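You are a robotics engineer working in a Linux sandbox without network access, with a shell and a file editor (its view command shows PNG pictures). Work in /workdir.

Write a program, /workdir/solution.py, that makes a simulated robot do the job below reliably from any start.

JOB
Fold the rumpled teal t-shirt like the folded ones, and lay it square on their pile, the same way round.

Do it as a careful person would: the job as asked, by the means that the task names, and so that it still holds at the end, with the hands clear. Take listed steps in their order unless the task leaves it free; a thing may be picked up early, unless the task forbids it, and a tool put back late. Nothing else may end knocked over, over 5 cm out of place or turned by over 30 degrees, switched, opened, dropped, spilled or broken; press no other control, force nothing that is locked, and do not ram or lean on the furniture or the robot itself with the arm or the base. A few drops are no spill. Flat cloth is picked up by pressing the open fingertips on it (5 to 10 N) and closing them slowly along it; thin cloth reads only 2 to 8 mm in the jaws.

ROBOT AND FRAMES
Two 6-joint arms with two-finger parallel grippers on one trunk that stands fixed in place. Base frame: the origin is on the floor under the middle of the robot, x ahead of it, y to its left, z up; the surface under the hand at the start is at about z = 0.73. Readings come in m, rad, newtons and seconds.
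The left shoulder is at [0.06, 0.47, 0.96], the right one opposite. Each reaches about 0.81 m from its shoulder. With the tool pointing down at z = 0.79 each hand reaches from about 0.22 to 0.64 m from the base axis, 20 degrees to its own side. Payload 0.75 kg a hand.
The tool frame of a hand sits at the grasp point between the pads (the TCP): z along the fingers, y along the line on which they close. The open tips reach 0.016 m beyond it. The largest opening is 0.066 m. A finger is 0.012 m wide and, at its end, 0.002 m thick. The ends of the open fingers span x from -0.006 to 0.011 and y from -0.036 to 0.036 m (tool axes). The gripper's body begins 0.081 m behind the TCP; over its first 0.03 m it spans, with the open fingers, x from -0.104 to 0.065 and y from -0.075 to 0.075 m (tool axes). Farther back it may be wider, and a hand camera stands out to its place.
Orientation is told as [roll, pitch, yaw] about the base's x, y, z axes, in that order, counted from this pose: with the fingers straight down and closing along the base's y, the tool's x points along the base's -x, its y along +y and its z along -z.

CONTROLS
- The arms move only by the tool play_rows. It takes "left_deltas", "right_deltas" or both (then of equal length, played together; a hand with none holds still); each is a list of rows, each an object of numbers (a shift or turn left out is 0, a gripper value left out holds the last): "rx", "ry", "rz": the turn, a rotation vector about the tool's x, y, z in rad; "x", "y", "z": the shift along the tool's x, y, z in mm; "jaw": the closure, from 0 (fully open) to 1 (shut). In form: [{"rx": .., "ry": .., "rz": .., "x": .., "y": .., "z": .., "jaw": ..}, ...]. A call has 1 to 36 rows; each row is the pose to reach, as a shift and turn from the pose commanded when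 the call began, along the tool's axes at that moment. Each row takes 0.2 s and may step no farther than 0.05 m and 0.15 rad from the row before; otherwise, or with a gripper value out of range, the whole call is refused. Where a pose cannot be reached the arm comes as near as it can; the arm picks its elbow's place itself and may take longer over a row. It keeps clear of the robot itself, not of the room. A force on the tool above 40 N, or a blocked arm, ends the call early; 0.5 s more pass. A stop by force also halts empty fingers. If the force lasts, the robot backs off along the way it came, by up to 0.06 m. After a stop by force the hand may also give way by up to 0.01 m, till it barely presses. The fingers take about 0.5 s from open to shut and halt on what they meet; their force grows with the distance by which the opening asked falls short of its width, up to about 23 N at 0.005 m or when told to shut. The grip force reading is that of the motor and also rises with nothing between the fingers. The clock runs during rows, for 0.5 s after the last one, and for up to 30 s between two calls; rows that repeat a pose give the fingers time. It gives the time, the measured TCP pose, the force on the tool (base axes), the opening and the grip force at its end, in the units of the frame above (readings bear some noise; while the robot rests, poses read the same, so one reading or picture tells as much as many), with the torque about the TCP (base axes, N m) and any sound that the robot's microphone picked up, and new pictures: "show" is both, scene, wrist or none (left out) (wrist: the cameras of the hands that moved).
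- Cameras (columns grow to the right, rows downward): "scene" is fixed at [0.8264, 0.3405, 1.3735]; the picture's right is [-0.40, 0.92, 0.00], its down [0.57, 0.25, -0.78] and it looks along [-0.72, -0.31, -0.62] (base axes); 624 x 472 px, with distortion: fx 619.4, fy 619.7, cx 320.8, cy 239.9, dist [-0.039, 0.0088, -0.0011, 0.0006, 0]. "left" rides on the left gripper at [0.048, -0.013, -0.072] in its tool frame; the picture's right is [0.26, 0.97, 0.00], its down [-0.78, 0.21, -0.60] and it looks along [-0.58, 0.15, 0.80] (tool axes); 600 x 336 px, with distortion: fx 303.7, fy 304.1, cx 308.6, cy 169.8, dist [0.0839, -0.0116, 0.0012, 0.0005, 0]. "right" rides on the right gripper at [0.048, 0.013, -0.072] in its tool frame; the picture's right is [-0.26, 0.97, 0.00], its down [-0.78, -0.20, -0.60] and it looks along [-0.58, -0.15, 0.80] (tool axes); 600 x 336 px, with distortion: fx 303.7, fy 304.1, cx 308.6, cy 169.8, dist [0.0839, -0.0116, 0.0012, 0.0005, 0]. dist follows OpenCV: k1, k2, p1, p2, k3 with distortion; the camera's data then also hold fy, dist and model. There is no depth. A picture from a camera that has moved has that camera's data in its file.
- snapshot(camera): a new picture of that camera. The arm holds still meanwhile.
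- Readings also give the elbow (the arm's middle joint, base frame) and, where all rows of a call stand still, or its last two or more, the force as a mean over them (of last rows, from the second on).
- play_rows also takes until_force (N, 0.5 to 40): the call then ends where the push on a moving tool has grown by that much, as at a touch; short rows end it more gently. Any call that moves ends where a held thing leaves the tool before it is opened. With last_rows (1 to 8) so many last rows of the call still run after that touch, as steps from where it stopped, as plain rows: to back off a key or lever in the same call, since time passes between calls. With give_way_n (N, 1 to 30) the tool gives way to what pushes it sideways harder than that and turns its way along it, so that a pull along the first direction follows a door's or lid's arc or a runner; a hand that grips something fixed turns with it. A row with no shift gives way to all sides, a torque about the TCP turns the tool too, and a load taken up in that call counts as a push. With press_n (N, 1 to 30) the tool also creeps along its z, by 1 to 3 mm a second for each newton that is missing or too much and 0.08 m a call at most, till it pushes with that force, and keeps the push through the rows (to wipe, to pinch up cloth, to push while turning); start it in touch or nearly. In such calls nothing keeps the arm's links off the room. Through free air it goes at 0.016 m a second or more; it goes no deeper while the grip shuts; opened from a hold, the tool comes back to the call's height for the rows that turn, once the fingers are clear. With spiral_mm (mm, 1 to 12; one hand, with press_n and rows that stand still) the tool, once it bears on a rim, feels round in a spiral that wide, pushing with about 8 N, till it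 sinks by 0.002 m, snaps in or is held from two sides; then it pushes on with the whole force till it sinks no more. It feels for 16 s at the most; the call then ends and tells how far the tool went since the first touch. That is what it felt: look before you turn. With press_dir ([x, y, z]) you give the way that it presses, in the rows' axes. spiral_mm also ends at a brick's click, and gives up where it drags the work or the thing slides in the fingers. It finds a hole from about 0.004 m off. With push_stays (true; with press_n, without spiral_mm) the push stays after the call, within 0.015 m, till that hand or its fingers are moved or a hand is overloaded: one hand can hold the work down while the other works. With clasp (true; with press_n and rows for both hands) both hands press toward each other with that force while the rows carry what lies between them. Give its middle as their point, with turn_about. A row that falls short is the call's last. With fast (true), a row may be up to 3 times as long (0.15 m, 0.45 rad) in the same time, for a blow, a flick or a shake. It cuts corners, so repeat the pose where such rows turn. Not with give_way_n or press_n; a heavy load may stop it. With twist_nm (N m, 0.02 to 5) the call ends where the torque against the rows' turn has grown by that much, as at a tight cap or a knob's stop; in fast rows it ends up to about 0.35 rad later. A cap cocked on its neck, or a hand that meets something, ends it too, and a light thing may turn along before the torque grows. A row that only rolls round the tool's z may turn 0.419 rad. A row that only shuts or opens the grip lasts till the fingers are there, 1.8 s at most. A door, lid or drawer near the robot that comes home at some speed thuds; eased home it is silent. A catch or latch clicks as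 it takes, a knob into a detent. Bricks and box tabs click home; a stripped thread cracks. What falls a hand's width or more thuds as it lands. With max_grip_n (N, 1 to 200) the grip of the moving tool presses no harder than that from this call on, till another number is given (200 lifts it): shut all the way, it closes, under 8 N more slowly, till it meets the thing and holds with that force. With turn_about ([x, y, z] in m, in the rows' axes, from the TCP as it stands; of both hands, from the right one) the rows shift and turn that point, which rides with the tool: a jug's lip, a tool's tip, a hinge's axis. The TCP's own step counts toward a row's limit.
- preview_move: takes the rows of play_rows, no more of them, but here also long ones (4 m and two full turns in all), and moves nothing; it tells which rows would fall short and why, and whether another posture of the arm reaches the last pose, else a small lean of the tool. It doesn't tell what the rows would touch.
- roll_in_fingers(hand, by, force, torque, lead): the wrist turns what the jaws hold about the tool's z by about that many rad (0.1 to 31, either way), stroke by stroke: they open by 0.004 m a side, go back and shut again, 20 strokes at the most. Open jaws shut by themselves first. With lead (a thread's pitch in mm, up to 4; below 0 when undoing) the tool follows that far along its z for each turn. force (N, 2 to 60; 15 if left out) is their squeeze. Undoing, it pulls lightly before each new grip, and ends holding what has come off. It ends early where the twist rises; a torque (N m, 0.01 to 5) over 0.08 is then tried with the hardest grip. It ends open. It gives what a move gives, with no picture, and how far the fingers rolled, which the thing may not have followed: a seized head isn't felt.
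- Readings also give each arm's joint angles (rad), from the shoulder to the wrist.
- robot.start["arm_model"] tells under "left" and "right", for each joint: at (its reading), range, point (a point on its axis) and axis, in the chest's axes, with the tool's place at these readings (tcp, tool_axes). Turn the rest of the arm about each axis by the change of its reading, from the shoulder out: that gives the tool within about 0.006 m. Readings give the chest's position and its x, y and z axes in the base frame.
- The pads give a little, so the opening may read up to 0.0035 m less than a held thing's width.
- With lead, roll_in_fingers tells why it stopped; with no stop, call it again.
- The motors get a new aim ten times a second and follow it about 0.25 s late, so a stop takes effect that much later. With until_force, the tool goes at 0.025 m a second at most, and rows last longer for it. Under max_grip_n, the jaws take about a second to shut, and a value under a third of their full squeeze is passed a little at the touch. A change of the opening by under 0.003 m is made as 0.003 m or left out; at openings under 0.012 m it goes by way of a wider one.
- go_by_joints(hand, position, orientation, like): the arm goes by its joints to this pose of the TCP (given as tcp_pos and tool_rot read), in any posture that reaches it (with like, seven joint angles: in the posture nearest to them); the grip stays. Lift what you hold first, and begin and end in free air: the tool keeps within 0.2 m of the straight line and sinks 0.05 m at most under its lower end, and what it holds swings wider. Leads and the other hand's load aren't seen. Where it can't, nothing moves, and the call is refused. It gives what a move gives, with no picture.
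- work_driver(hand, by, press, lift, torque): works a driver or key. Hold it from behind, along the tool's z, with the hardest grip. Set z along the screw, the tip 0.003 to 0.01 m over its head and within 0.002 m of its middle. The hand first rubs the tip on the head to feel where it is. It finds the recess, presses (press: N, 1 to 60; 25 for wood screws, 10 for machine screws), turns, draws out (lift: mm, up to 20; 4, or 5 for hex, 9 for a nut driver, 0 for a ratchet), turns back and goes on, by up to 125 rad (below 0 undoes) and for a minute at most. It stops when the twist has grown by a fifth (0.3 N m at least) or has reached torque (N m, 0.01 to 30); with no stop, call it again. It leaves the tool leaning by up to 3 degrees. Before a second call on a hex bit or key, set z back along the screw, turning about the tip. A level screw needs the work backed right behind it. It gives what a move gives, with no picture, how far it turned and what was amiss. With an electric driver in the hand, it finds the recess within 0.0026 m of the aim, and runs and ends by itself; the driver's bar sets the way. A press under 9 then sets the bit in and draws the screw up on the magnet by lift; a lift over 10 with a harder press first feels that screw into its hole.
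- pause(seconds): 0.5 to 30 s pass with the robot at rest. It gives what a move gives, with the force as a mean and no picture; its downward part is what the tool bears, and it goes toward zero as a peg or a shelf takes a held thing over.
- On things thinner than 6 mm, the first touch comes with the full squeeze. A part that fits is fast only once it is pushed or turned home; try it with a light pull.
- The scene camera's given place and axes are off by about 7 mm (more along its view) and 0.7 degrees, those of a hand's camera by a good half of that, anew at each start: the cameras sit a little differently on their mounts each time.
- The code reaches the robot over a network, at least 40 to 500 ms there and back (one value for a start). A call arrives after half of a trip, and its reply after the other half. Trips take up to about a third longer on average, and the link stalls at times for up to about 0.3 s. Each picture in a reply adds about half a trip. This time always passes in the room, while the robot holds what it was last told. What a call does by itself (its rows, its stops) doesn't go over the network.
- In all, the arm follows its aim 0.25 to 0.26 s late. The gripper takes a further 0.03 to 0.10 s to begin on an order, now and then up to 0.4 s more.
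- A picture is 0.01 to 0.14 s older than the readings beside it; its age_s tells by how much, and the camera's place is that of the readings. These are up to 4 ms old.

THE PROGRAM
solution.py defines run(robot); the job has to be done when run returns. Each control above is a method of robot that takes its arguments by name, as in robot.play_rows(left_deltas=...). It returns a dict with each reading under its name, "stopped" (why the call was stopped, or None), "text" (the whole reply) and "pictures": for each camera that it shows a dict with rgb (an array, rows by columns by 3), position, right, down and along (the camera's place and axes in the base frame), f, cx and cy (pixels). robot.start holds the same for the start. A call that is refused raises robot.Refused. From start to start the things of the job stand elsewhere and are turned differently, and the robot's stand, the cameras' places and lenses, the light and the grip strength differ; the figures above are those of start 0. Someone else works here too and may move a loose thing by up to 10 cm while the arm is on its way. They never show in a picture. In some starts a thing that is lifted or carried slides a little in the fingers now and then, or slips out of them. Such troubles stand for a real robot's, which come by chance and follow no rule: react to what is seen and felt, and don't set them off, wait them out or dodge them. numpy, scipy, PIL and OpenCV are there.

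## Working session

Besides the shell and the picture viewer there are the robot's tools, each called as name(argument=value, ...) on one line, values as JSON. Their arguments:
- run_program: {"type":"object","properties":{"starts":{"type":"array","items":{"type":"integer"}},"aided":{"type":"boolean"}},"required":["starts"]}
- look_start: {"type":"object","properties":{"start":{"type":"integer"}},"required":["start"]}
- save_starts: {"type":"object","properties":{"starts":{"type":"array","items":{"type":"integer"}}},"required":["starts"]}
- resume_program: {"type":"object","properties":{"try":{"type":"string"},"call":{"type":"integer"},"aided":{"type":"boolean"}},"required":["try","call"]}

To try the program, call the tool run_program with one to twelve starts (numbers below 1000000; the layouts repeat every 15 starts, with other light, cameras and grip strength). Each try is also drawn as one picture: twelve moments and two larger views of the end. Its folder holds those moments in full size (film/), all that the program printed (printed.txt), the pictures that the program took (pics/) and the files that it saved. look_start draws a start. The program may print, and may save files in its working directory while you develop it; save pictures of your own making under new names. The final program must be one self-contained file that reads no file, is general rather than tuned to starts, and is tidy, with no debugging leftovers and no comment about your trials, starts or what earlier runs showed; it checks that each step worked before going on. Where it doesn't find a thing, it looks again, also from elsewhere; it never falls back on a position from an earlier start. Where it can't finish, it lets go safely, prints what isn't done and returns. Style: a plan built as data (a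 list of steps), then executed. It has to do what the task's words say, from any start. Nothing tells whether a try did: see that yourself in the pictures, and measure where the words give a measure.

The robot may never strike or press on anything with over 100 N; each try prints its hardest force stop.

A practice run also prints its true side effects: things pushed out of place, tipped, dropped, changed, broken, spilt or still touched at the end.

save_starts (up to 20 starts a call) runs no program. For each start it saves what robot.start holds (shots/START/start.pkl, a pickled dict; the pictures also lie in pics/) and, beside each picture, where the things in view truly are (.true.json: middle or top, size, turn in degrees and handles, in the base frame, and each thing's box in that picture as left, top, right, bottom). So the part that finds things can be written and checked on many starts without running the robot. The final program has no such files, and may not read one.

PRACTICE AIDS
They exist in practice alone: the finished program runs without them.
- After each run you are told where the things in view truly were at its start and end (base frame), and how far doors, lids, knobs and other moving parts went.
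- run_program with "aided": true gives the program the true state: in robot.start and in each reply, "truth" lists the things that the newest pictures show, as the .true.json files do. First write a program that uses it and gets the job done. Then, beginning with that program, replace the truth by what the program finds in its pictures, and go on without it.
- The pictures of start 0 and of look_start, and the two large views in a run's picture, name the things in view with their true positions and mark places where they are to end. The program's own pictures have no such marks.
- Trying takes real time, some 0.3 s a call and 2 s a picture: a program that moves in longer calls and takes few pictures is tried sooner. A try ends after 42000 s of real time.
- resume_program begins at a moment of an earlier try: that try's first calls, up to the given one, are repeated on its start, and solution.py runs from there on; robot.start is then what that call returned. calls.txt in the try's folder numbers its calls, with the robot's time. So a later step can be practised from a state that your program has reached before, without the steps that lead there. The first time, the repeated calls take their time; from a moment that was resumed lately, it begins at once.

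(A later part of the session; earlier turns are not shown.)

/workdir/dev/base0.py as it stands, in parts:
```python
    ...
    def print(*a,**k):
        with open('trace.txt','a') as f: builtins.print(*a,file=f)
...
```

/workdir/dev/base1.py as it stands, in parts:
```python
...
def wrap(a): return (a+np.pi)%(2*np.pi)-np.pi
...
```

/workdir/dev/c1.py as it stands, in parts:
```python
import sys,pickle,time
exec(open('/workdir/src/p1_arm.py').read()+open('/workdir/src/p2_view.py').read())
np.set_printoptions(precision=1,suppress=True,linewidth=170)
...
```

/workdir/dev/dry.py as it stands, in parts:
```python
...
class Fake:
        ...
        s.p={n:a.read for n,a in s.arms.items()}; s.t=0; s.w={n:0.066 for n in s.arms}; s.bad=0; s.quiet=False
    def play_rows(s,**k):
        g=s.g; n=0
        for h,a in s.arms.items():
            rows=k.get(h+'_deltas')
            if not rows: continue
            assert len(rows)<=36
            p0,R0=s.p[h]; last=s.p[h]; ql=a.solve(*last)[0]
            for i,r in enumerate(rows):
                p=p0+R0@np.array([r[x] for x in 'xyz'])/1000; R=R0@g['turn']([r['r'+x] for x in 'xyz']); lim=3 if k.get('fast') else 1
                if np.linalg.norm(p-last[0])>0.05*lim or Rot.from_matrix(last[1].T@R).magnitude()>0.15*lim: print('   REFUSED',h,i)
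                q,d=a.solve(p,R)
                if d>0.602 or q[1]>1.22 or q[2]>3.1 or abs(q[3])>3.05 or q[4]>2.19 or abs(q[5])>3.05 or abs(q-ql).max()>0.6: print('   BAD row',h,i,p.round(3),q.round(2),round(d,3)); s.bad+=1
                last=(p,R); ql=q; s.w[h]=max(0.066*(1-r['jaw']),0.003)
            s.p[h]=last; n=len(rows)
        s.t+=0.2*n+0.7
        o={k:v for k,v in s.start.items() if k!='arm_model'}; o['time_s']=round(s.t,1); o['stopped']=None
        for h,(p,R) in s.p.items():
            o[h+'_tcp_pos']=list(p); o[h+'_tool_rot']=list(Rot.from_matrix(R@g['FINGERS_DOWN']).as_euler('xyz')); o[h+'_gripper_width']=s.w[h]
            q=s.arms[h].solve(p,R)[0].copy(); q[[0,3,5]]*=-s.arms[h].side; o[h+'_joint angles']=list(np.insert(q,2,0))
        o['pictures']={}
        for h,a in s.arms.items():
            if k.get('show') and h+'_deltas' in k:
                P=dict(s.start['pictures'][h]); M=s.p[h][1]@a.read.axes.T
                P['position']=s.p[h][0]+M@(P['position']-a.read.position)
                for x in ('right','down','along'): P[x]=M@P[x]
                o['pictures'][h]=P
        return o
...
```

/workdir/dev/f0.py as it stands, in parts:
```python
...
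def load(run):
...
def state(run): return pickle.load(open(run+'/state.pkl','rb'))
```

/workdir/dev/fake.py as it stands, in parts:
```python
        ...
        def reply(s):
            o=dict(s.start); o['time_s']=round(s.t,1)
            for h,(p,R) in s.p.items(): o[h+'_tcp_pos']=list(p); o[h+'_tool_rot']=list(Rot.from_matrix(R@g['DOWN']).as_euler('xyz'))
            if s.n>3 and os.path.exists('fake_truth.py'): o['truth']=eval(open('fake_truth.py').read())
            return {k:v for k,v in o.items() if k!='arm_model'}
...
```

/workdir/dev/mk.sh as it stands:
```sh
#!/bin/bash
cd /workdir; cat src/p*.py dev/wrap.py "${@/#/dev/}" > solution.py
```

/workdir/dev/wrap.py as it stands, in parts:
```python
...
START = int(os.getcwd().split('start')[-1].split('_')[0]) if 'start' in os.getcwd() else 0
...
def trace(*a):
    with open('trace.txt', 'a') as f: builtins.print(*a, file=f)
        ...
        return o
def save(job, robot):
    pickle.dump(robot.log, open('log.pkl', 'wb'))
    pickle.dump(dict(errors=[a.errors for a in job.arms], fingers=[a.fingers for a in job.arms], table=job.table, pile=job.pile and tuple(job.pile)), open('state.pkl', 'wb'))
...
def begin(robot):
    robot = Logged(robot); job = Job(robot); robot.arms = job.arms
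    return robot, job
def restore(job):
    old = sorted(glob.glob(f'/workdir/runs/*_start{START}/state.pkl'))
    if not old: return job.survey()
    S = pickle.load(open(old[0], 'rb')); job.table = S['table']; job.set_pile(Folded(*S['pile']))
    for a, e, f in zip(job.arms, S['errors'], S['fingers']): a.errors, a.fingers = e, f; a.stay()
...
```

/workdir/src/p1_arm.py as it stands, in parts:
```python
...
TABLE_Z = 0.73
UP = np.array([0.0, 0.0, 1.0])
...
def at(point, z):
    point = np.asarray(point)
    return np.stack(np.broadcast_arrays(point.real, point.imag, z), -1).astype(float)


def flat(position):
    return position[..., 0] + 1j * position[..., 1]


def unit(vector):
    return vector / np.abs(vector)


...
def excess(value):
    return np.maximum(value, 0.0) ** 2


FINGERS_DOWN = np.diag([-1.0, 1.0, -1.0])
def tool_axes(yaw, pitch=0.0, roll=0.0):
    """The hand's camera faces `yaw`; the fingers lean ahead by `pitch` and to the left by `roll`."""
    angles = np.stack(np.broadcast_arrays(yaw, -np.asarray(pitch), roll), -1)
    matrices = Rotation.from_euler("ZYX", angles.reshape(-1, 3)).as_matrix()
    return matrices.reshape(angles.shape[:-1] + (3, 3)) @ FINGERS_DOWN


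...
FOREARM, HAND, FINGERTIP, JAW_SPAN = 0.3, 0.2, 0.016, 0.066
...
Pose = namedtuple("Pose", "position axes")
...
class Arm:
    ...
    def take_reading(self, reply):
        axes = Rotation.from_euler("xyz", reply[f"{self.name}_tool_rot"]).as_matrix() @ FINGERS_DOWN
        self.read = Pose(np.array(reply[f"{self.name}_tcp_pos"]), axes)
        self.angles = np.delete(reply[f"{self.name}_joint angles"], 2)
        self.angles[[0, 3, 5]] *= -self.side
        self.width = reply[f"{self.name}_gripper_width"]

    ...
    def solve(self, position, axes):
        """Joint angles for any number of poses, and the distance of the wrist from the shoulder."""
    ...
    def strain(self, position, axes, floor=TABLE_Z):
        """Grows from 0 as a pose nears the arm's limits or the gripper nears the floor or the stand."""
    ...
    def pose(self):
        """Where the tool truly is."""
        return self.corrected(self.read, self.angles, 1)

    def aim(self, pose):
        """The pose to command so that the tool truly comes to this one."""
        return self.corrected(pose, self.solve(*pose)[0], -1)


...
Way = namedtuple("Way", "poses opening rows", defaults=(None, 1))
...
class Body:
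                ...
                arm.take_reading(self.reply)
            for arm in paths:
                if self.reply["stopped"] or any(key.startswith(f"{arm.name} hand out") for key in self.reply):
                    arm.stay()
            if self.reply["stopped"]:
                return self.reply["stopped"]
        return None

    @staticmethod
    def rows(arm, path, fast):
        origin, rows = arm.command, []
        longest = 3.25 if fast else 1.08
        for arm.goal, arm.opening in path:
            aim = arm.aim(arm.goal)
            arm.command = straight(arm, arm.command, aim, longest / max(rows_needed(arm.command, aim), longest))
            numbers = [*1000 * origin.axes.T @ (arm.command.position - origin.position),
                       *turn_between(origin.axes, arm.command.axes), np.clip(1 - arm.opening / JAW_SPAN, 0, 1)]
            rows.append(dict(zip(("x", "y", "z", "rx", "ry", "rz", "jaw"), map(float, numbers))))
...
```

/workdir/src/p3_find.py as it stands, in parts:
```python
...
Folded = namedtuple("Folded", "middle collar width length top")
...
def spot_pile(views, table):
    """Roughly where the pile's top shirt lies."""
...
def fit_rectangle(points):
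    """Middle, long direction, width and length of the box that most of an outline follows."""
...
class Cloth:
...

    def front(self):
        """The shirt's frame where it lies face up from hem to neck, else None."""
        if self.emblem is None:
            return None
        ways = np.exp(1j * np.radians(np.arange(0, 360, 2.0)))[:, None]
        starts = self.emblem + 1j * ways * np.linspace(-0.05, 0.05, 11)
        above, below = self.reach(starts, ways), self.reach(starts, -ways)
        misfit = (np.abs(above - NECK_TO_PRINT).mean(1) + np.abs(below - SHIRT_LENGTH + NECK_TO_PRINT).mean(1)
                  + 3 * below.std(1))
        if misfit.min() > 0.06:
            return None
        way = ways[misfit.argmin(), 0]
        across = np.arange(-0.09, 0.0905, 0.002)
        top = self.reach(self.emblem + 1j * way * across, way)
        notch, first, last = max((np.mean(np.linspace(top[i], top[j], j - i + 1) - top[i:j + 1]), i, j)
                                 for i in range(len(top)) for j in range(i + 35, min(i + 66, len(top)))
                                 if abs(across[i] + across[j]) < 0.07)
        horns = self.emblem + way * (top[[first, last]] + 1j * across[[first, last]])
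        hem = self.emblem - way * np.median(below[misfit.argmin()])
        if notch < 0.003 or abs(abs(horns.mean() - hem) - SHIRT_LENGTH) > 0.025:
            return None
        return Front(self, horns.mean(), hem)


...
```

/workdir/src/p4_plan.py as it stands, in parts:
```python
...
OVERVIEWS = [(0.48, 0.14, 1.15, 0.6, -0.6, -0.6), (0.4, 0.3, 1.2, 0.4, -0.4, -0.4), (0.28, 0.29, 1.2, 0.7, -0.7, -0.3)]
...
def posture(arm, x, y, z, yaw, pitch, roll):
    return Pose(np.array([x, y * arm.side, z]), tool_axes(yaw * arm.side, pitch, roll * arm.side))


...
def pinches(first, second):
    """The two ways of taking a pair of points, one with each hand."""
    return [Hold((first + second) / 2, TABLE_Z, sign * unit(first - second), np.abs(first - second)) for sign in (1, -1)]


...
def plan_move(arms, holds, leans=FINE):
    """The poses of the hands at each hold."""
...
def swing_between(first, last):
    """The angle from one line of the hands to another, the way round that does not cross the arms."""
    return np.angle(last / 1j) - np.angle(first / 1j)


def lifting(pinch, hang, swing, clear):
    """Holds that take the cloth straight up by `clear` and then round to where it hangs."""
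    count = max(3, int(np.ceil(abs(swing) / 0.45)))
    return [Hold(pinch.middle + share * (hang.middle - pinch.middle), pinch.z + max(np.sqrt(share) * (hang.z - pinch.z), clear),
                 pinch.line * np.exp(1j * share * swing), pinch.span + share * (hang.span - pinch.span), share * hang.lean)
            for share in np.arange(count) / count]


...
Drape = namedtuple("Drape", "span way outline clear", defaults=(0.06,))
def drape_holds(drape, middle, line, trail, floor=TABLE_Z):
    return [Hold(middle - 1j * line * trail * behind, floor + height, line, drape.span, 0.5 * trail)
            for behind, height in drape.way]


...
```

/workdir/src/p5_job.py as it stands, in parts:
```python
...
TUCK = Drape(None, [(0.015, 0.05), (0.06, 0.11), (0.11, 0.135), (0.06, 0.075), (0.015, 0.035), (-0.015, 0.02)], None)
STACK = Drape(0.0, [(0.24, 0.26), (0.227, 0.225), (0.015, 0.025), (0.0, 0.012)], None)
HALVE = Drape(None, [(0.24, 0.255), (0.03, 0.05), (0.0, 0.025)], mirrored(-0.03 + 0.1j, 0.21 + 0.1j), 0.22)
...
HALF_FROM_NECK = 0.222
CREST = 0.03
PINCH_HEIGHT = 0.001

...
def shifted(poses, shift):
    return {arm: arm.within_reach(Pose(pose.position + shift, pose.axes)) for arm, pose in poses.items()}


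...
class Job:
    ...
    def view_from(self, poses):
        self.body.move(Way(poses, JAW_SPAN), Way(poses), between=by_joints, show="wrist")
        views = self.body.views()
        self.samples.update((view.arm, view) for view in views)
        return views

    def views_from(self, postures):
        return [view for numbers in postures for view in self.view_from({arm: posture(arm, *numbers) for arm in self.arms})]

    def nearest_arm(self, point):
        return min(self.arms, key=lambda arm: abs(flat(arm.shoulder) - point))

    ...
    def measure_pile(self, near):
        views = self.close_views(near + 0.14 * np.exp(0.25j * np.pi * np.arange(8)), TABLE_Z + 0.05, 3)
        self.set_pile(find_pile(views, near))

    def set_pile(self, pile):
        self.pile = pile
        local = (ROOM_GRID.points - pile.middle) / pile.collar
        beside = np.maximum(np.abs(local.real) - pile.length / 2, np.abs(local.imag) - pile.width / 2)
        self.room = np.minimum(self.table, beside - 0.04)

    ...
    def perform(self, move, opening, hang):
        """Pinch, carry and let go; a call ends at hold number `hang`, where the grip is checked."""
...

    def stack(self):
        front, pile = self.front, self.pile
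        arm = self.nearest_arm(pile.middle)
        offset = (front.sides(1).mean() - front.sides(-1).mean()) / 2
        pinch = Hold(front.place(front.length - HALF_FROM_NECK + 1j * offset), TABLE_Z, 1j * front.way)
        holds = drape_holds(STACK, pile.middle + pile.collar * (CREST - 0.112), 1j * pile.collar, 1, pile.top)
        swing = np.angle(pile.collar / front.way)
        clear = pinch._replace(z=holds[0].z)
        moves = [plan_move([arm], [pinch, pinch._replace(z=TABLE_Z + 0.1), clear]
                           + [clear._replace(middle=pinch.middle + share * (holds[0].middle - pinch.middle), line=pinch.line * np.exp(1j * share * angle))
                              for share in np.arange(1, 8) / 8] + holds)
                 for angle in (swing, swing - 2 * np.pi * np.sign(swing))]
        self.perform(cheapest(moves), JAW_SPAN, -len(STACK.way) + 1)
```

```bash
cd /workdir; for s in 105 109 112; do echo $s; grep pull runs/015_start$s/trace.txt | head -5 | cut -c1-200; done; grep -i stop runs/015_start110/trace.txt | cut -c1-330; cat > /tmp/v.py <<'E'
import pickle,cv2,numpy as np
R=[]
for s in (105,109,112,107):
    L=pickle.load(open(f'/workdir/runs/015_start{s}/log.pkl','rb'))
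    P=[o['pictures']['right']['rgb'][:,:,::-1] for o in L if o.get('tag')=='pull' and o.get('pictures')][:3]
    R.append(np.hstack([cv2.resize(p,(480,269)) for p in P]))
cv2.imwrite('/workdir/viz/a.png',np.vstack(R))
E
python /tmp/v.py
```

```text
105
[3] pull n=26 t=12.9 real=29 r:[ 0.667 -0.167  0.885] e=[1.452 0.584 6.373] F=[3.4, 1.5, 4.7] w=0.0
[4] pull n=4 t=14.3 real=34 r:[ 0.673 -0.165  0.783] e=[-2.533 -0.542 -1.417] F=[-11.6, -8.7, 6.0] w=0.0 right
[5] pull n=5 t=16.1 real=42 r:[ 0.696 -0.159  0.736] e=[ 2.632  7.857 19.506] F=[-15.0, -9.1, 13.6] w=0.0 right
[6] pull n=11 t=19.0 real=54 r:[ 0.599 -0.072  0.736] e=[ 23.051 -20.592  11.874] F=[13.8, -2.0, 5.0] w=0.0 right
[7] pull n=5 t=20.8 real=58 r:[ 0.572 -0.08   0.885] e=[ -1.477  -1.755 -21.189] F=[7.0, 6.7, -5.5] w=0.0
109
[3] pull n=24 t=11.9 real=29 r:[ 0.699 -0.277  0.889] e=[-2.304  0.406 -1.528] F=[-16.4, -6.5, -1.0] w=0.0
[4] pull n=4 t=13.6 real=34 r:[ 0.705 -0.276  0.785] e=[-1.832  1.728  2.848] F=[-3.6, -1.2, 4.5] w=0.0 right
[5] pull n=5 t=15.6 real=40 r:[ 0.724 -0.274  0.744] e=[ 1.173  5.348 13.429] F=[-17.9, -4.6, 13.0] w=0.0 right
[6] pull n=11 t=18.8 real=50 r:[ 0.634 -0.18   0.744] e=[ 15.305 -18.062   5.533] F=[15.5, -1.4, 2.6] w=0.0 right
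[7] pull n=5 t=20.8 real=54 r:[ 0.611 -0.185  0.889] e=[ -5.339  -1.685 -24.678] F=[-1.1, -0.5, -5.9] w=0.0
112
[3] pull n=24 t=11.7 real=26 r:[ 0.688 -0.292  0.89 ] e=[-1.966  0.128 -1.348] F=[-10.8, -5.1, 1.0] w=0.0
[4] pull n=4 t=13.1 real=31 r:[ 0.693 -0.292  0.786] e=[-1.563  2.417  1.482] F=[-8.5, -3.1, 2.9] w=0.0 right
[5] pull n=5 t=14.8 real=37 r:[ 0.711 -0.295  0.753] e=[-0.822  5.807  2.742] F=[-23.4, -7.1, 6.9] w=0.0 right
[6] pull n=11 t=17.6 real=46 r:[ 0.617 -0.205  0.753] e=[ 28.21  -23.694  -5.582] F=[17.6, -4.5, 11.1] w=0.0 right
[7] pull n=5 t=19.3 real=50 r:[ 0.596 -0.204  0.89 ] e=[-22.062  20.821 -48.818] F=[-2.6, -2.7, -6.2] w=0.0
[5] pull n=5 t=16.1 real=36 r:[ 0.384 -0.408  0.733] e=[ 4.511  4.031 22.526] F=[-3.3, -1.3, 1.9] w=0.0 stopped:stopped in row 5 (right hand): the force on the tool passed its limit at 51 N (the readings are from after the stop); the commanded pose is now the measured one stops so far:1, the hardest at 51 N stopped in row 5 (rig
[6] pull n=11 t=19.1 real=46 r:[ 0.382 -0.278  0.733] e=[15.006 -9.539 21.55 ] F=[-8.3, -18.4, 33.0] w=0.0 stops so far:1, the hardest at 51 N right
[7] pull n=5 t=20.9 real=51 r:[ 0.382 -0.263  0.89 ] e=[ -1.689  -1.738 -12.017] F=[-0.6, -0.5, -5.5] w=0.0 stops so far:1, the hardest at 51 N
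[8] pull n=33 t=28.3 real=66 r:[ 0.4 -0.3  1.2] e=[  2.406   0.769 -10.832] F=[-0.9, 0.2, -6.4] w=0.066 stops so far:1, the hardest at 51 N right
[9] pull n=25 t=34.1 real=78 r:[ 0.415 -0.567  1.012] e=[ 1.238  2.631 -8.748] F=[11.1, 0.1, 3.0] w=0.066 stops so far:1, the hardest at 51 N right
[10] push n=15 t=38.0 real=86 r:[ 0.39 -0.28  0.89] e=[-2.005 -2.235  1.526] F=[-8.1, -6.8, 0.6] w=0.0 stops so far:1, the hardest at 51 N
[11] push n=4 t=39.5 real=90 r:[ 0.389 -0.283  0.785] e=[0.918 4.267 4.18 ] F=[1.2, 2.3, 3.8] w=0.0 stops so far:1, the hardest at 51 N right
[12] push n=5 t=41.7 real=98 r:[ 0.387 -0.299  0.733] e=[ 2.977  4.326 21.833] F=[-0.1, 1.4, 4.3] w=0.0 stopped:stopped in row 5 (right hand): the force on the tool passed its limit at 59 N (the readings are from after the stop); the commanded pose is now the measured one stops so far:2, the hardest at 59 N stopped in row 5 (rig
[13] push n=9 t=44.2 real=109 r:[ 0.392 -0.398  0.733] e=[13.059 21.957 21.491] F=[3.2, 19.0, 34.7] w=0.0 stops so far:2, the hardest at 59 N right
[14] push n=5 t=46.0 real=114 r:[ 0.395 -0.382  0.89 ] e=[ 0.147  2.26  -7.297] F=[3.8, 2.0, -4.1] w=0.0 stops so far:2, the hardest at 59 N
[15] push n=12 t=49.1 real=121 r:[ 0.4 -0.3  1.2] e=[ 4.206  1.569 -8.032] F=[-1.2, 0.4, -6.7] w=0.0659 stops so far:2, the hardest at 59 N right
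[16] push n=25 t=55.0 real=133 r:[ 0.415 -0.567  1.012] e=[ 5.445  2.603 -4.395] F=[11.7, 1.6, 2.0] w=0.0659 stops so far:2, the hardest at 59 N right
[17] top n=16 t=59.1 real=143 r:[ 0.388 -0.48   0.936] e=[3.806 1.297 4.362] F=[3.3, 0.7, 3.4] w=0.0 stops so far:2, the hardest at 59 N
[18] top n=4 t=60.6 real=147 r:[ 0.388 -0.48   0.831] e=[5.362 1.463 7.021] F=[1.9, 0.7, 4.3] w=0.0 stops so far:2, the hardest at 59 N right
[19] top n=5 t=62.6 real=155 r:[ 0.383 -0.482  0.776] e=[ 7.636  1.991 16.182] F=[-0.4, -1.2, 2.8] w=0.0 stopped:stopped in row 5 (right hand): the force on the tool passed its limit at 55 N (the readings are from after the stop); the commanded pose is now the measured one stops so far:3, the hardest at 59 N stopped in row 5 (ri
[20] top n=3 t=64.0 real=166 r:[ 0.387 -0.452  0.776] e=[ 8.202 -8.412 13.198] F=[-7.8, -10.6, 27.6] w=0.0003 stops so far:3, the hardest at 59 N right
[21] top n=5 t=65.8 real=177 r:[ 0.387 -0.452  0.936] e=[-1.593 -0.965 -9.522] F=[-0.9, -1.5, -6.6] w=0.0 stops so far:3, the hardest at 59 N
[22] top n=9 t=68.2 real=187 r:[ 0.4 -0.3  1.2] e=[-2.194 -3.531 -0.732] F=[-11.9, -3.2, -10.7] w=0.066 stops so far:3, the hardest at 59 N right
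[23] top n=25 t=74.2 real=206 r:[ 0.415 -0.567  1.012] e=[ 1.056  1.463 -7.309] F=[10.6, 0.8, 0.5] w=0.066 stops so far:3, the hardest at 59 N right
```

View /workdir/viz/a.png

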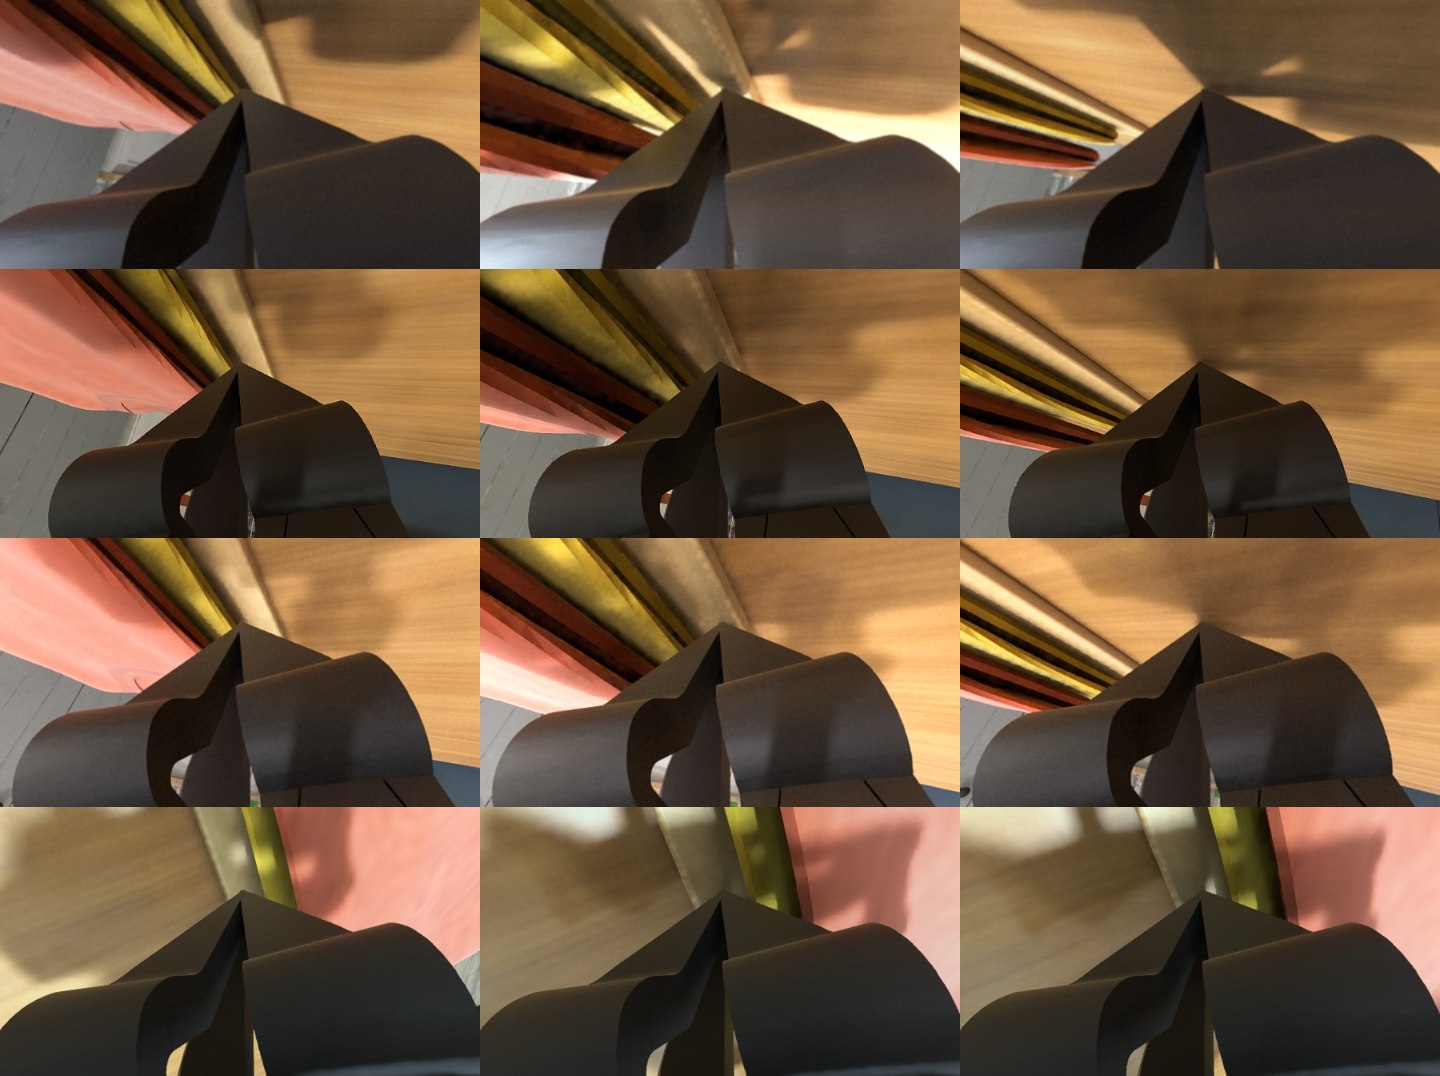

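```bash
cd /workdir; python - <<'E'
import pickle
L=pickle.load(open('runs/015_start112/log.pkl','rb'))
print(L[6]['text'][:1500]); print([k for k in L[6]])
E
grep -E "pull|push" runs/015_start111/trace.txt | cut -c1-150
```

```text
time_s: 17.6
left_tcp_pos: [0.3446, 0.0829, 1.0008]
left_tool_rot: [0.012, 0.007, -0.002]
left_ft_force: [3.0, -4.3, 2.8]
left_moment: [0.15, 0.13, 0.0]
left_gripper_width: 0.066
left_grasp_force: 0.1
left_joint angles: [0.937, 0.447, 0.0, 1.138, 0.0, 1.571, 0.935]
left_elbow: [0.168, 0.322, 1.2048]
right_tcp_pos: [0.6474, -0.2267, 0.748]
right_tool_rot: [-0.417, -0.459, 0.747]
right_ft_force: [17.6, -4.5, 11.1]
right_moment: [-0.19, 0.18, 0.05]
right_gripper_width: 0.0
right_grasp_force: 25.5
right_joint angles: [0.482, 0.986, 0.0, 1.166, -0.604, 0.527, 0.29]
right_elbow: [0.3108, -0.339, 1.076]
right joints allow a turn about the tool's z of: [2.618, -3.316]
chest position: [-0.0002, -0.0001, 0.9602]
chest axes: [[1.0, 0.0, 0.0002], [0.0, 1.0, 0.0001], [-0.0002, -0.0001, 1.0]]
['stopped', 'text', 'time_s', 'left_tcp_pos', 'left_tool_rot', 'left_ft_force', 'left_moment', 'left_gripper_width', 'left_grasp_force', 'left_joint angles', 'left_elbow', 'right_tcp_pos', 'right_tool_rot', 'right_ft_force', 'right_moment', 'right_gripper_width', 'right_grasp_force', 'right_joint angles', 'right_elbow', "right joints allow a turn about the tool's z of", 'chest position', 'chest axes', 'truth', 'pictures', 'tag', 'goal']
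[3] pull n=36 t=15.2 real=35 r:[ 0.399 -0.402  0.912] e=[-1.511  0.038  0.327] F=[-9.4, -4.6, -1.8] w=0.0129
[4] pull n=9 t=17.6 real=41 r:[ 0.395 -0.387  0.89 ] e=[-0.564  0.054  1.328] F=[-8.4, -4.9, -0.7] w=0.0
[5] pull n=4 t=19.0 real=44 r:[ 0.395 -0.391  0.785] e=[3.992 4.516 6.263] F=[3.1, 1.5, 3.6] w=0.0 right
[6] pull n=5 t=20.7 real=48 r:[ 0.391 -0.407  0.75 ] e=[2.877 4.458 4.671] F=[1.7, 1.4, 3.3] w=0.0 right
[7] pull n=11 t=23.5 real=61 r:[ 0.396 -0.277  0.75 ] e=[ 7.07  -5.267  3.895] F=[-6.2, -12.1, 13.9] w=0.0 right
[8] pull n=4 t=25.0 real=65 r:[ 0.396 -0.261  0.89 ] e=[ -3.679   2.756 -24.354] F=[-0.7, -2.4, -5.9] w=0.0
[9] pull n=33 t=32.2 real=80 r:[ 0.4 -0.3  1.2] e=[  3.435   2.75  -21.984] F=[-1.5, 0.8, -7.1] w=0.0658 right
[10] pull n=20 t=37.0 real=92 r:[ 0.393 -0.506  1.073] e=[ -0.798   4.821 -14.251] F=[9.2, -1.3, 4.7] w=0.0658 right
[11] push n=36 t=45.0 real=110 r:[ 0.419 -0.324  0.929] e=[-6.791  3.247 -9.892] F=[-9.4, -4.8, -1.6] w=0.0158
[12] push n=10 t=48.1 real=117 r:[ 0.404 -0.27   0.89 ] e=[-6.033  4.288 -7.334] F=[-7.9, -7.8, -0.2] w=0.0
[13] push n=4 t=49.6 real=121 r:[ 0.404 -0.274  0.785] e=[-3.336  7.65  -5.042] F=[2.0, 3.0, 3.4] w=0.0 right
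[14] push n=5 t=51.2 real=126 r:[ 0.407 -0.293  0.75 ] e=[-3.808 12.198  2.992] F=[-7.3, 2.0, 23.6] w=0.0 right
[15] push n=9 t=53.7 real=136 r:[ 0.397 -0.4    0.75 ] e=[ 4.526 21.543  3.341] F=[6.4, 13.8, 18.0] w=0.0 right
[16] push n=5 t=55.3 real=140 r:[ 0.397 -0.385  0.89 ] e=[ -9.938 -12.93  -23.959] F=[-2.3, 0.6, -7.5] w=0.0
[17] push n=34 t=62.8 real=159 r:[ 0.4 -0.3  1.2] e=[ 12.235  -5.45  -23.084] F=[-0.9, -0.4, -5.2] w=0.0643 right
[18] push n=20 t=67.6 real=170 r:[ 0.394 -0.506  1.073] e=[  3.491  -6.315 -13.088] F=[10.5, -1.6, 3.2] w=0.0643 right
```

```bash
cd /workdir; python - <<'E'
p='src/p1_arm.py'; s=open(p).read()
s=s.replace('''    @staticmethod
    def rows(''','''    def resume_command(self, arm):
        """Give the arm its pose anew; pressing by force shifts the commanded one by an unknown way."""
        arm.command = arm.aim(arm.goal)
        orientation = Rotation.from_matrix(arm.command.axes @ FINGERS_DOWN).as_euler("xyz")
        self.reply = self.robot.go_by_joints(hand=arm.name, position=arm.command.position.tolist(),
                                             orientation=orientation.tolist(), like=self.reply[f"{arm.name}_joint angles"])
        arm.take_reading(self.reply)

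    @staticmethod
    def rows(''')
open(p,'w').write(s)

p='src/p3_find.py'; s=open(p).read()
s=s.replace('''    def front(self):
''','''    def folded(self, top):
        """The shirt's box where it lies folded with the print on top, else None."""
        middle, way, width, length = fit_rectangle(self.outline)
        if self.emblem is None or length > 0.3:
            return None
        way = max((way * 1j ** k for k in range(4)), key=lambda way: ((middle - self.emblem) / way).real)
        local = (self.outline - middle) / way
        crest, neck = np.percentile(local.real, 8), local.real[np.abs(local.imag) < 0.07].max()
        right, left = np.percentile(local.imag, (8, 92))
        return Folded(middle + way * complex(crest + neck, right + left) / 2, way, left - right, neck - crest, top)

    def front(self):
''')
open(p,'w').write(s)

p='src/p4_plan.py'; s=open(p).read()
s+='''

def poking(arm, points, z, inward):
    """Poses, all in one attitude, that set the end of the shut fingers on each point and lean toward `inward`."""
    axes = tool_axes(*(part.ravel() for part in np.meshgrid(
        np.linspace(-np.pi, np.pi, 48, endpoint=False), np.linspace(-1.1, 1.1, 23), np.linspace(-1.1, 1.1, 23))))
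    ends = np.array([(-0.006, 0.0, FINGERTIP), (0.011, 0.0, FINGERTIP)]) @ np.swapaxes(axes, -1, -2)
    end = np.take_along_axis(ends, ends[..., 2].argmin(-1)[:, None, None], 1)[:, 0]
    lean = (flat(axes[..., 2]) / inward).real / -axes[:, 2, 2]
    cost = (sum(arm.strain(at(point, z) - end, axes) for point in points) + excess((0.45 - lean) / 0.05)
            + 3 * (1 + axes[:, 2, 2]) + 0.5 * (flat(axes[..., 0]) / inward).real ** 2
            + 0.02 * ((arm.solve(at(points[0], z) - end, axes)[0] - arm.angles) ** 2).sum(1))
    best = cost.argmin()
    return [{arm: Pose(at(point, z) - end[best], axes[best])} for point in points]
'''
open(p,'w').write(s)

p='src/p5_job.py'; s=open(p).read()
s=s[:s.index('    def stack(self):')]+'''    def stack_holds(self, pile, span, length):
        return drape_holds(STACK._replace(span=span), pile.middle + pile.collar * (CREST - length / 2), 1j * pile.collar, 1, pile.top)

    def stack(self):
        package = self.package
        corners = package.middle + package.collar * (0.012 - package.length / 2 + np.array([1j, -1j]) * (package.width / 2 - 0.017))
        pinch = pinches(*corners)[0]
        holds = self.stack_holds(self.pile, pinch.span + 0.005, package.length)
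        move = plan_move(self.arms, [pinch] + lifting(pinch, holds[0], swing_between(pinch.line, holds[0].line), holds[0].z - pinch.z) + holds)
        self.perform(move, 0.05, -len(holds) + 1)

    def slide_pile(self, goal, pull):
        """Pull the board toward the goal by a fingertip on its margin, or push it there by its edge."""
        body, pile = self.body, self.pile
        arm, shift = self.nearest_arm(pile.middle), goal - pile.middle
        ray = (shift if pull else -shift) / pile.collar
        side = max((1j, -1j, 1, -1), key=lambda side: (ray / side).real)
        half = (pile.length if side.real else pile.width) / 2
        touch = pile.middle + pile.collar * side * (half + 1j * np.clip(half * np.tan(np.angle(ray / side)), -0.07, 0.07))
        inward = -side * pile.collar
        z, start, end = ((BOARD_Z, touch - 0.011 * inward, touch - 0.011 * inward + shift) if pull else
                         (TABLE_Z, touch - 0.04 * inward, touch - 0.022 * inward + shift))
        first, last = poking(arm, [start, end + 0.012 * unit(shift)], z, inward)
        aside = at(-0.015 * inward, 0.0)
        body.move(Way(shifted(first, 2 * aside + 0.13 * UP), 0.0), between=by_joints)
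        body.move(Way(shifted(first, aside + 0.012 * UP), rows=4), Way(shifted(first, 0.5 * aside + 0.008 * UP)), show="wrist")
        miss = arm.goal.position - arm.pose().position
        first, last = shifted(first, miss), shifted(last, miss * UP)
        body.move(Way(shifted(first, 0.005 * UP)), Way(first), show="wrist")
        body.move(Way(first, rows=4), Way(last, rows=int(abs(shift) / 0.014) + 1), show="wrist",
                  press_n=PULL_FORCE if pull else 4, press_dir=(-arm.command.axes[2]).tolist())
        rest = {arm: arm.pose()}
        body.move(Way(shifted(rest, 0.02 * UP + (0 if pull else aside))), Way(shifted(rest, 2 * aside + 0.13 * UP)))
        body.resume_command(arm)
'''
s=s.replace('STACK = Drape(0.0, [(0.24, 0.26), (0.227, 0.225), (0.015, 0.025), (0.0, 0.012)], None)','STACK = Drape(None, [(0.22, 0.255), (0.205, 0.215), (0.03, 0.05), (0.0, 0.025)], None)')
s=s.replace('CREST = 0.03\n','CREST = 0.012\nBOARD_Z, PULL_FORCE = TABLE_Z + 0.008, 14\n')
open(p,'w').write(s)

p='dev/wrap.py'; s=open(p).read()
s=s.replace('''def save(job''','''    def go_by_joints(s, **k):
        o = s.r.go_by_joints(**k); s.log.append(dict(o, tag=s.tag)); h = k['hand']
        trace(f"[{len(s.log)-1}] joints t={o.get('time_s')} e={(np.array(o[h+'_tcp_pos'])-k['position'])*1000}")
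        return o
def save(job''',1)
open(p,'w').write(s)
p='dev/dry.py'; s=open(p).read()
s=s.replace('''    def play_rows(s,**k):''','''    def go_by_joints(s,hand,position,orientation,like):
        s.p[hand]=(np.array(position),Rot.from_euler('xyz',orientation).as_matrix()@s.g['FINGERS_DOWN']); return s.play_rows()
    def play_rows(s,**k):''').replace("        s.t+=0.2*n+0.7","        s.t+=0.2*n+0.7")
open(p,'w').write(s)
E
cat > dev/x5.py <<'E'
def rigid(robot):
    tr = {x['name']: x for o in robot.log for x in o.get('truth', [])}
    return ' '.join(f"{k.split()[-2 if 'shirt' in k else -1][0]}{tr[k]['centre'][:2]}{tr[k]['yaw']:.0f}" for k in ('linen board', 'folded yellow t-shirt', 'folded orange t-shirt') if k in tr)
def run(robot):
    global PULL_FORCE
    robot, job = begin(robot)
    try:
        restore(job); arm = job.body.right
        PULL_FORCE = {105: 14, 109: 10, 112: 18, 107: 8, 115: 12, 108: 12}[START]
        job.view_from({arm: posture(arm, *OVERVIEWS[1])}); job.measure_pile(job.pile.middle); print(rigid(robot))
        home = job.pile
        for k in (0, 1):
            robot.tag = 'pull'; goal = home.middle + home.collar * (0.22j - 0.04 * (home.middle.real > 0.7))
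            if abs(goal - job.pile.middle) < 0.04: break
            job.slide_pile(goal, True); robot.tag = 'look'
            job.measure_pile(spot_pile(job.views_from(OVERVIEWS[:2]), job.table)); print('pull', np.round([goal, job.pile.middle], 3), rigid(robot))
        if abs(home.middle - job.pile.middle) > 0.04:
            robot.tag = 'push'; job.slide_pile(home.middle + 0.015j * home.collar, False); robot.tag = 'look'
            job.measure_pile(home.middle); print('push', np.round([home.middle, job.pile.middle], 3), rigid(robot))
    except Exception: print(traceback.format_exc()[-600:])
    finally: save(job, robot)
E
dev/mk.sh x5.py; cat > /tmp/h.py <<'E'
exec(open('/workdir/dev/f0.py').read())
sys.path.insert(0,'/workdir/dev'); from dry import Fake
for s in (105,109,112,107):
    r=f'/workdir/runs/011_start{s}'; log,arms,views=load(r); S=state(r)
    f=Fake(globals(),log[5]); job=Job(f); job.table=S['table']; job.set_pile(Folded(*S['pile'])); home=job.pile
    goal = home.middle + home.collar * (0.22j - 0.04 * (home.middle.real > 0.7))
    job.slide_pile(goal,True); job.set_pile(home._replace(middle=goal)); job.slide_pile(home.middle+0.015j*home.collar,False); print(s,f.bad,f.t)
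E
python /tmp/h.py | tail -20
```

```text
   BAD row right 9 [ 0.597 -0.141  0.753] [ 0.64  0.96  1.17 -0.55  0.56  3.08] 0.535
   BAD row right 10 [ 0.584 -0.134  0.753] [ 0.66  0.95  1.21 -0.58  0.56  3.14] 0.529
   BAD row right 11 [ 0.572 -0.127  0.753] [ 0.69  0.93  1.25 -0.61  0.55 -3.09] 0.524
105 3 29.0
109 0 24.6
112 0 24.6
107 0 23.799999999999997
```

```bash
cd /workdir; python - <<'E'
p='src/p4_plan.py'; s=open(p).read()
s=s.replace('''    cost = (sum(arm.strain(at(point, z) - end, axes) for point in points) + excess((0.45 - lean) / 0.05)
            + 3 * (1 + axes[:, 2, 2]) + 0.5 * (flat(axes[..., 0]) / inward).real ** 2
            + 0.02 * ((arm.solve(at(points[0], z) - end, axes)[0] - arm.angles) ** 2).sum(1))
''','''    way = at(np.linspace(points[0], points[-1], 4), z)[:, None] - end
    angles = arm.solve(way, axes)[0]
    cost = (arm.strain(way, axes).sum(0) + excess((0.45 - lean) / 0.05) + 3 * (1 + axes[:, 2, 2])
            + 0.5 * (flat(axes[..., 0]) / inward).real ** 2 + 0.02 * ((angles[0] - arm.angles) ** 2).sum(1)
            + 10 * excess(np.abs(np.diff(angles, axis=0)) - 1).sum((0, 2)))
''')
open(p,'w').write(s)
E
python /tmp/h.py | tail; dev/mk.sh x5.py
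```

```text
105 0 24.8
109 0 24.6
112 0 24.6
107 0 23.799999999999997
```

run_program(starts=[105,107,108,109,112,115], aided=true)

```text
start 105: the program ran to its end; ended at 79 s after 24 calls; force stops 0; side effects: none; picture: runs/016_start105/film.png
truly, at the start (base frame, m): small teal t-shirt middle [0.417, 0.136, 0.762], its own corners (two of the hem, then the upper outer ends) [[0.346, 0.1, 0.731], [0.409, 0.137, 0.731], [0.502, 0.066, 0.731], [0.335, 0.184, 0.731]], the middle of its top edge [0.503, 0.15, 0.735], 20% lying open
truly, at the end (base frame, m): small teal t-shirt middle [0.417, 0.136, 0.762], its own corners (two of the hem, then the upper outer ends) [[0.346, 0.1, 0.731], [0.409, 0.137, 0.731], [0.502, 0.066, 0.731], [0.335, 0.184, 0.731]], the middle of its top edge [0.503, 0.15, 0.735], 20% lying open; folded orange t-shirt middle [0.74, -0.248, 0.769], turned -47.0 degrees; folded yellow t-shirt middle [0.747, -0.241, 0.748], turned -50.0 degrees; linen board middle [0.741, -0.244, 0.734], turned -48.0 degrees
b[0.772, -0.23]-42 y[0.776, -0.223]-43 o[0.772, -0.237]-40
pull [0.571-0.13j  0.601-0.133j] b[0.604, -0.121]-44 y[0.613, -0.119]-46 o[0.609, -0.129]-44
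push [0.765-0.24j  0.733-0.251j] b[0.741, -0.244]-48 y[0.747, -0.241]-50 o[0.74, -0.248]-47

start 107: the program ran to its end; ended at 79 s after 24 calls; force stops 0; side effects: none; picture: runs/016_start107/film.png
truly, at the start (base frame, m): small teal t-shirt middle [0.329, -0.015, 0.762], its own corners (two of the hem, then the upper outer ends) [[0.251, -0.007, 0.731], [0.323, -0.011, 0.731], [0.362, -0.121, 0.731], [0.288, 0.07, 0.731]], the middle of its top edge [0.408, -0.051, 0.735], 21% lying open; folded orange t-shirt middle [0.37, -0.51, 0.769], turned -89.0 degrees; folded yellow t-shirt middle [0.38, -0.505, 0.748], turned -91.0 degrees; linen board middle [0.375, -0.505, 0.734], turned -90.0 degrees
truly, at the end (base frame, m): small teal t-shirt middle [0.329, -0.015, 0.762], its own corners (two of the hem, then the upper outer ends) [[0.251, -0.007, 0.731], [0.323, -0.011, 0.731], [0.362, -0.121, 0.731], [0.288, 0.07, 0.731]], the middle of its top edge [0.408, -0.051, 0.735], 21% lying open; folded orange t-shirt middle [0.361, -0.496, 0.769], turned -94.0 degrees; folded yellow t-shirt middle [0.371, -0.498, 0.748], turned -97.0 degrees
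b[0.375, -0.505]-90 y[0.38, -0.505]-91 o[0.37, -0.51]-89
pull [0.363-0.287j 0.369-0.288j] b[0.377, -0.283]-92 y[0.381, -0.292]-94 o[0.371, -0.293]-91
push [0.369-0.507j 0.361-0.492j] b[0.366, -0.502]-96 y[0.371, -0.498]-97 o[0.361, -0.496]-94

start 108: the program ran to its end; ended at 69 s after 24 calls; force stops 0; side effects: none; picture: runs/016_start108/film.png
truly, at the start (base frame, m): small teal t-shirt middle [0.379, 0.023, 0.762], its own corners (two of the hem, then the upper outer ends) [[0.301, 0.007, 0.731], [0.371, 0.025, 0.731], [0.442, -0.068, 0.731], [0.313, 0.091, 0.731]], the middle of its top edge [0.465, 0.013, 0.735], 21% lying open; folded orange t-shirt middle [0.409, -0.518, 0.769], turned -89.0 degrees; folded yellow t-shirt middle [0.419, -0.514, 0.748], turned -91.0 degrees; linen board middle [0.414, -0.513, 0.734], turned -90.0 degrees
truly, at the end (base frame, m): small teal t-shirt middle [0.379, 0.023, 0.762], its own corners (two of the hem, then the upper outer ends) [[0.301, 0.007, 0.731], [0.371, 0.025, 0.731], [0.442, -0.068, 0.731], [0.313, 0.091, 0.731]], the middle of its top edge [0.465, 0.013, 0.735], 21% lying open; folded orange t-shirt middle [0.423, -0.489, 0.769], turned -83.0 degrees; folded yellow t-shirt middle [0.435, -0.482, 0.748], turned -85.0 degrees; linen board middle [0.431, -0.499, 0.734], turned -81.0 degrees
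b[0.414, -0.513]-90 y[0.419, -0.514]-91 o[0.409, -0.518]-89
pull [0.401-0.304j 0.402-0.304j] b[0.41, -0.296]-95 y[0.415, -0.301]-96 o[0.405, -0.301]-93
push [0.405-0.524j 0.42 -0.493j] b[0.431, -0.499]-81 y[0.435, -0.482]-85 o[0.423, -0.489]-83

start 109: the program ran to its end; ended at 82 s after 24 calls; force stops 1, the hardest at 40 N; side effects: none; picture: runs/016_start109/film.png
truly, at the start (base frame, m): small teal t-shirt middle [0.448, -0.013, 0.762], its own corners (two of the hem, then the upper outer ends) [[0.386, -0.063, 0.731], [0.441, -0.014, 0.731], [0.546, -0.064, 0.731], [0.359, 0.017, 0.731]], the middle of its top edge [0.529, 0.017, 0.735], 21% lying open
truly, at the end (base frame, m): small teal t-shirt middle [0.448, -0.013, 0.762], its own corners (two of the hem, then the upper outer ends) [[0.386, -0.063, 0.731], [0.441, -0.014, 0.731], [0.546, -0.064, 0.731], [0.359, 0.017, 0.731]], the middle of its top edge [0.529, 0.017, 0.735], 21% lying open; folded orange t-shirt middle [0.746, -0.355, 0.769], turned -52.0 degrees; folded yellow t-shirt middle [0.756, -0.351, 0.748], turned -55.0 degrees; linen board middle [0.749, -0.352, 0.734], turned -53.0 degrees; coffee mill middle [0.721, 0.396, 0.982], turned 45.0 degrees; coffee mill drawer middle [0.74, 0.377, 0.944], slid to -0.0 (shut 0.0, open 0.07)
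truly, parts that move: coffee mill drawer slides from 0 (shut) to 70 (open) mm: -0 at the start, -0 to -0 on the way, -0 at the end
b[0.794, -0.349]-46 y[0.798, -0.347]-48 o[0.793, -0.356]-45
pull [0.61 -0.233j 0.628-0.238j] b[0.624, -0.229]-47 y[0.633, -0.229]-50 o[0.627, -0.237]-47
push [0.796-0.357j 0.748-0.355j] b[0.749, -0.352]-53 y[0.756, -0.351]-55 o[0.746, -0.355]-52

start 112: the program ran to its end; ended at 96 s after 35 calls; force stops 2, the hardest at 40 N; side effects: none; picture: runs/016_start112/film.png
truly, at the start (base frame, m): small teal t-shirt middle [0.47, -0.016, 0.762], its own corners (two of the hem, then the upper outer ends) [[0.445, -0.091, 0.731], [0.464, -0.021, 0.731], [0.58, -0.005, 0.731], [0.378, -0.039, 0.731]], the middle of its top edge [0.521, 0.054, 0.735], 21% lying open
truly, at the end (base frame, m): small teal t-shirt middle [0.47, -0.016, 0.762], its own corners (two of the hem, then the upper outer ends) [[0.445, -0.091, 0.731], [0.464, -0.021, 0.731], [0.58, -0.005, 0.731], [0.378, -0.039, 0.731]], the middle of its top edge [0.521, 0.054, 0.735], 21% lying open; folded orange t-shirt middle [0.764, -0.384, 0.769], turned -51.0 degrees; folded yellow t-shirt middle [0.773, -0.378, 0.748], turned -53.0 degrees; linen board middle [0.755, -0.373, 0.734], turned -49.0 degrees; coffee mill middle [0.721, 0.396, 0.982], turned 45.0 degrees; coffee mill drawer middle [0.74, 0.377, 0.944], slid to -0.0 (shut 0.0, open 0.07)
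truly, parts that move: coffee mill drawer slides from 0 (shut) to 70 (open) mm: -0 at the start, -0 to -0 on the way, -0 at the end
b[0.781, -0.368]-44 y[0.785, -0.365]-46 o[0.781, -0.375]-43
pull [0.588-0.256j 0.739-0.349j] b[0.738, -0.337]-44 y[0.749, -0.337]-47 o[0.744, -0.347]-45
pull [0.588-0.256j 0.673-0.308j] b[0.666, -0.291]-45 y[0.686, -0.297]-50 o[0.679, -0.305]-47
push [0.775-0.378j 0.757-0.387j] b[0.755, -0.373]-49 y[0.773, -0.378]-53 o[0.764, -0.384]-51

start 115: the program ran to its end; ended at 72 s after 24 calls; force stops 0; side effects: pile board was pushed out of place; picture: runs/016_start115/film.png
truly, at the start (base frame, m): small teal t-shirt middle [0.431, 0.09, 0.762], its own corners (two of the hem, then the upper outer ends) [[0.356, 0.118, 0.731], [0.426, 0.096, 0.731], [0.436, -0.02, 0.731], [0.412, 0.183, 0.731]], the middle of its top edge [0.498, 0.036, 0.735], 21% lying open; folded orange t-shirt middle [0.479, -0.411, 0.769], turned -93.0 degrees; folded yellow t-shirt middle [0.489, -0.411, 0.748], turned -95.0 degrees; linen board middle [0.484, -0.407, 0.734], turned -94.0 degrees
truly, at the end (base frame, m): small teal t-shirt middle [0.431, 0.09, 0.762], its own corners (two of the hem, then the upper outer ends) [[0.356, 0.118, 0.731], [0.426, 0.096, 0.731], [0.436, -0.02, 0.731], [0.412, 0.183, 0.731]], the middle of its top edge [0.498, 0.036, 0.735], 21% lying open; folded orange t-shirt middle [0.493, -0.255, 0.769], turned -103.0 degrees; folded yellow t-shirt middle [0.504, -0.243, 0.748], turned -101.0 degrees; linen board middle [0.5, -0.225, 0.734], turned -97.0 degrees
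b[0.484, -0.407]-94 y[0.489, -0.411]-95 o[0.479, -0.411]-93
pull [0.488-0.193j 0.498-0.188j] b[0.504, -0.183]-96 y[0.508, -0.19]-97 o[0.498, -0.188]-95
push [0.476-0.413j 0.49 -0.262j] b[0.5, -0.225]-97 y[0.504, -0.243]-101 o[0.493, -0.255]-103
```

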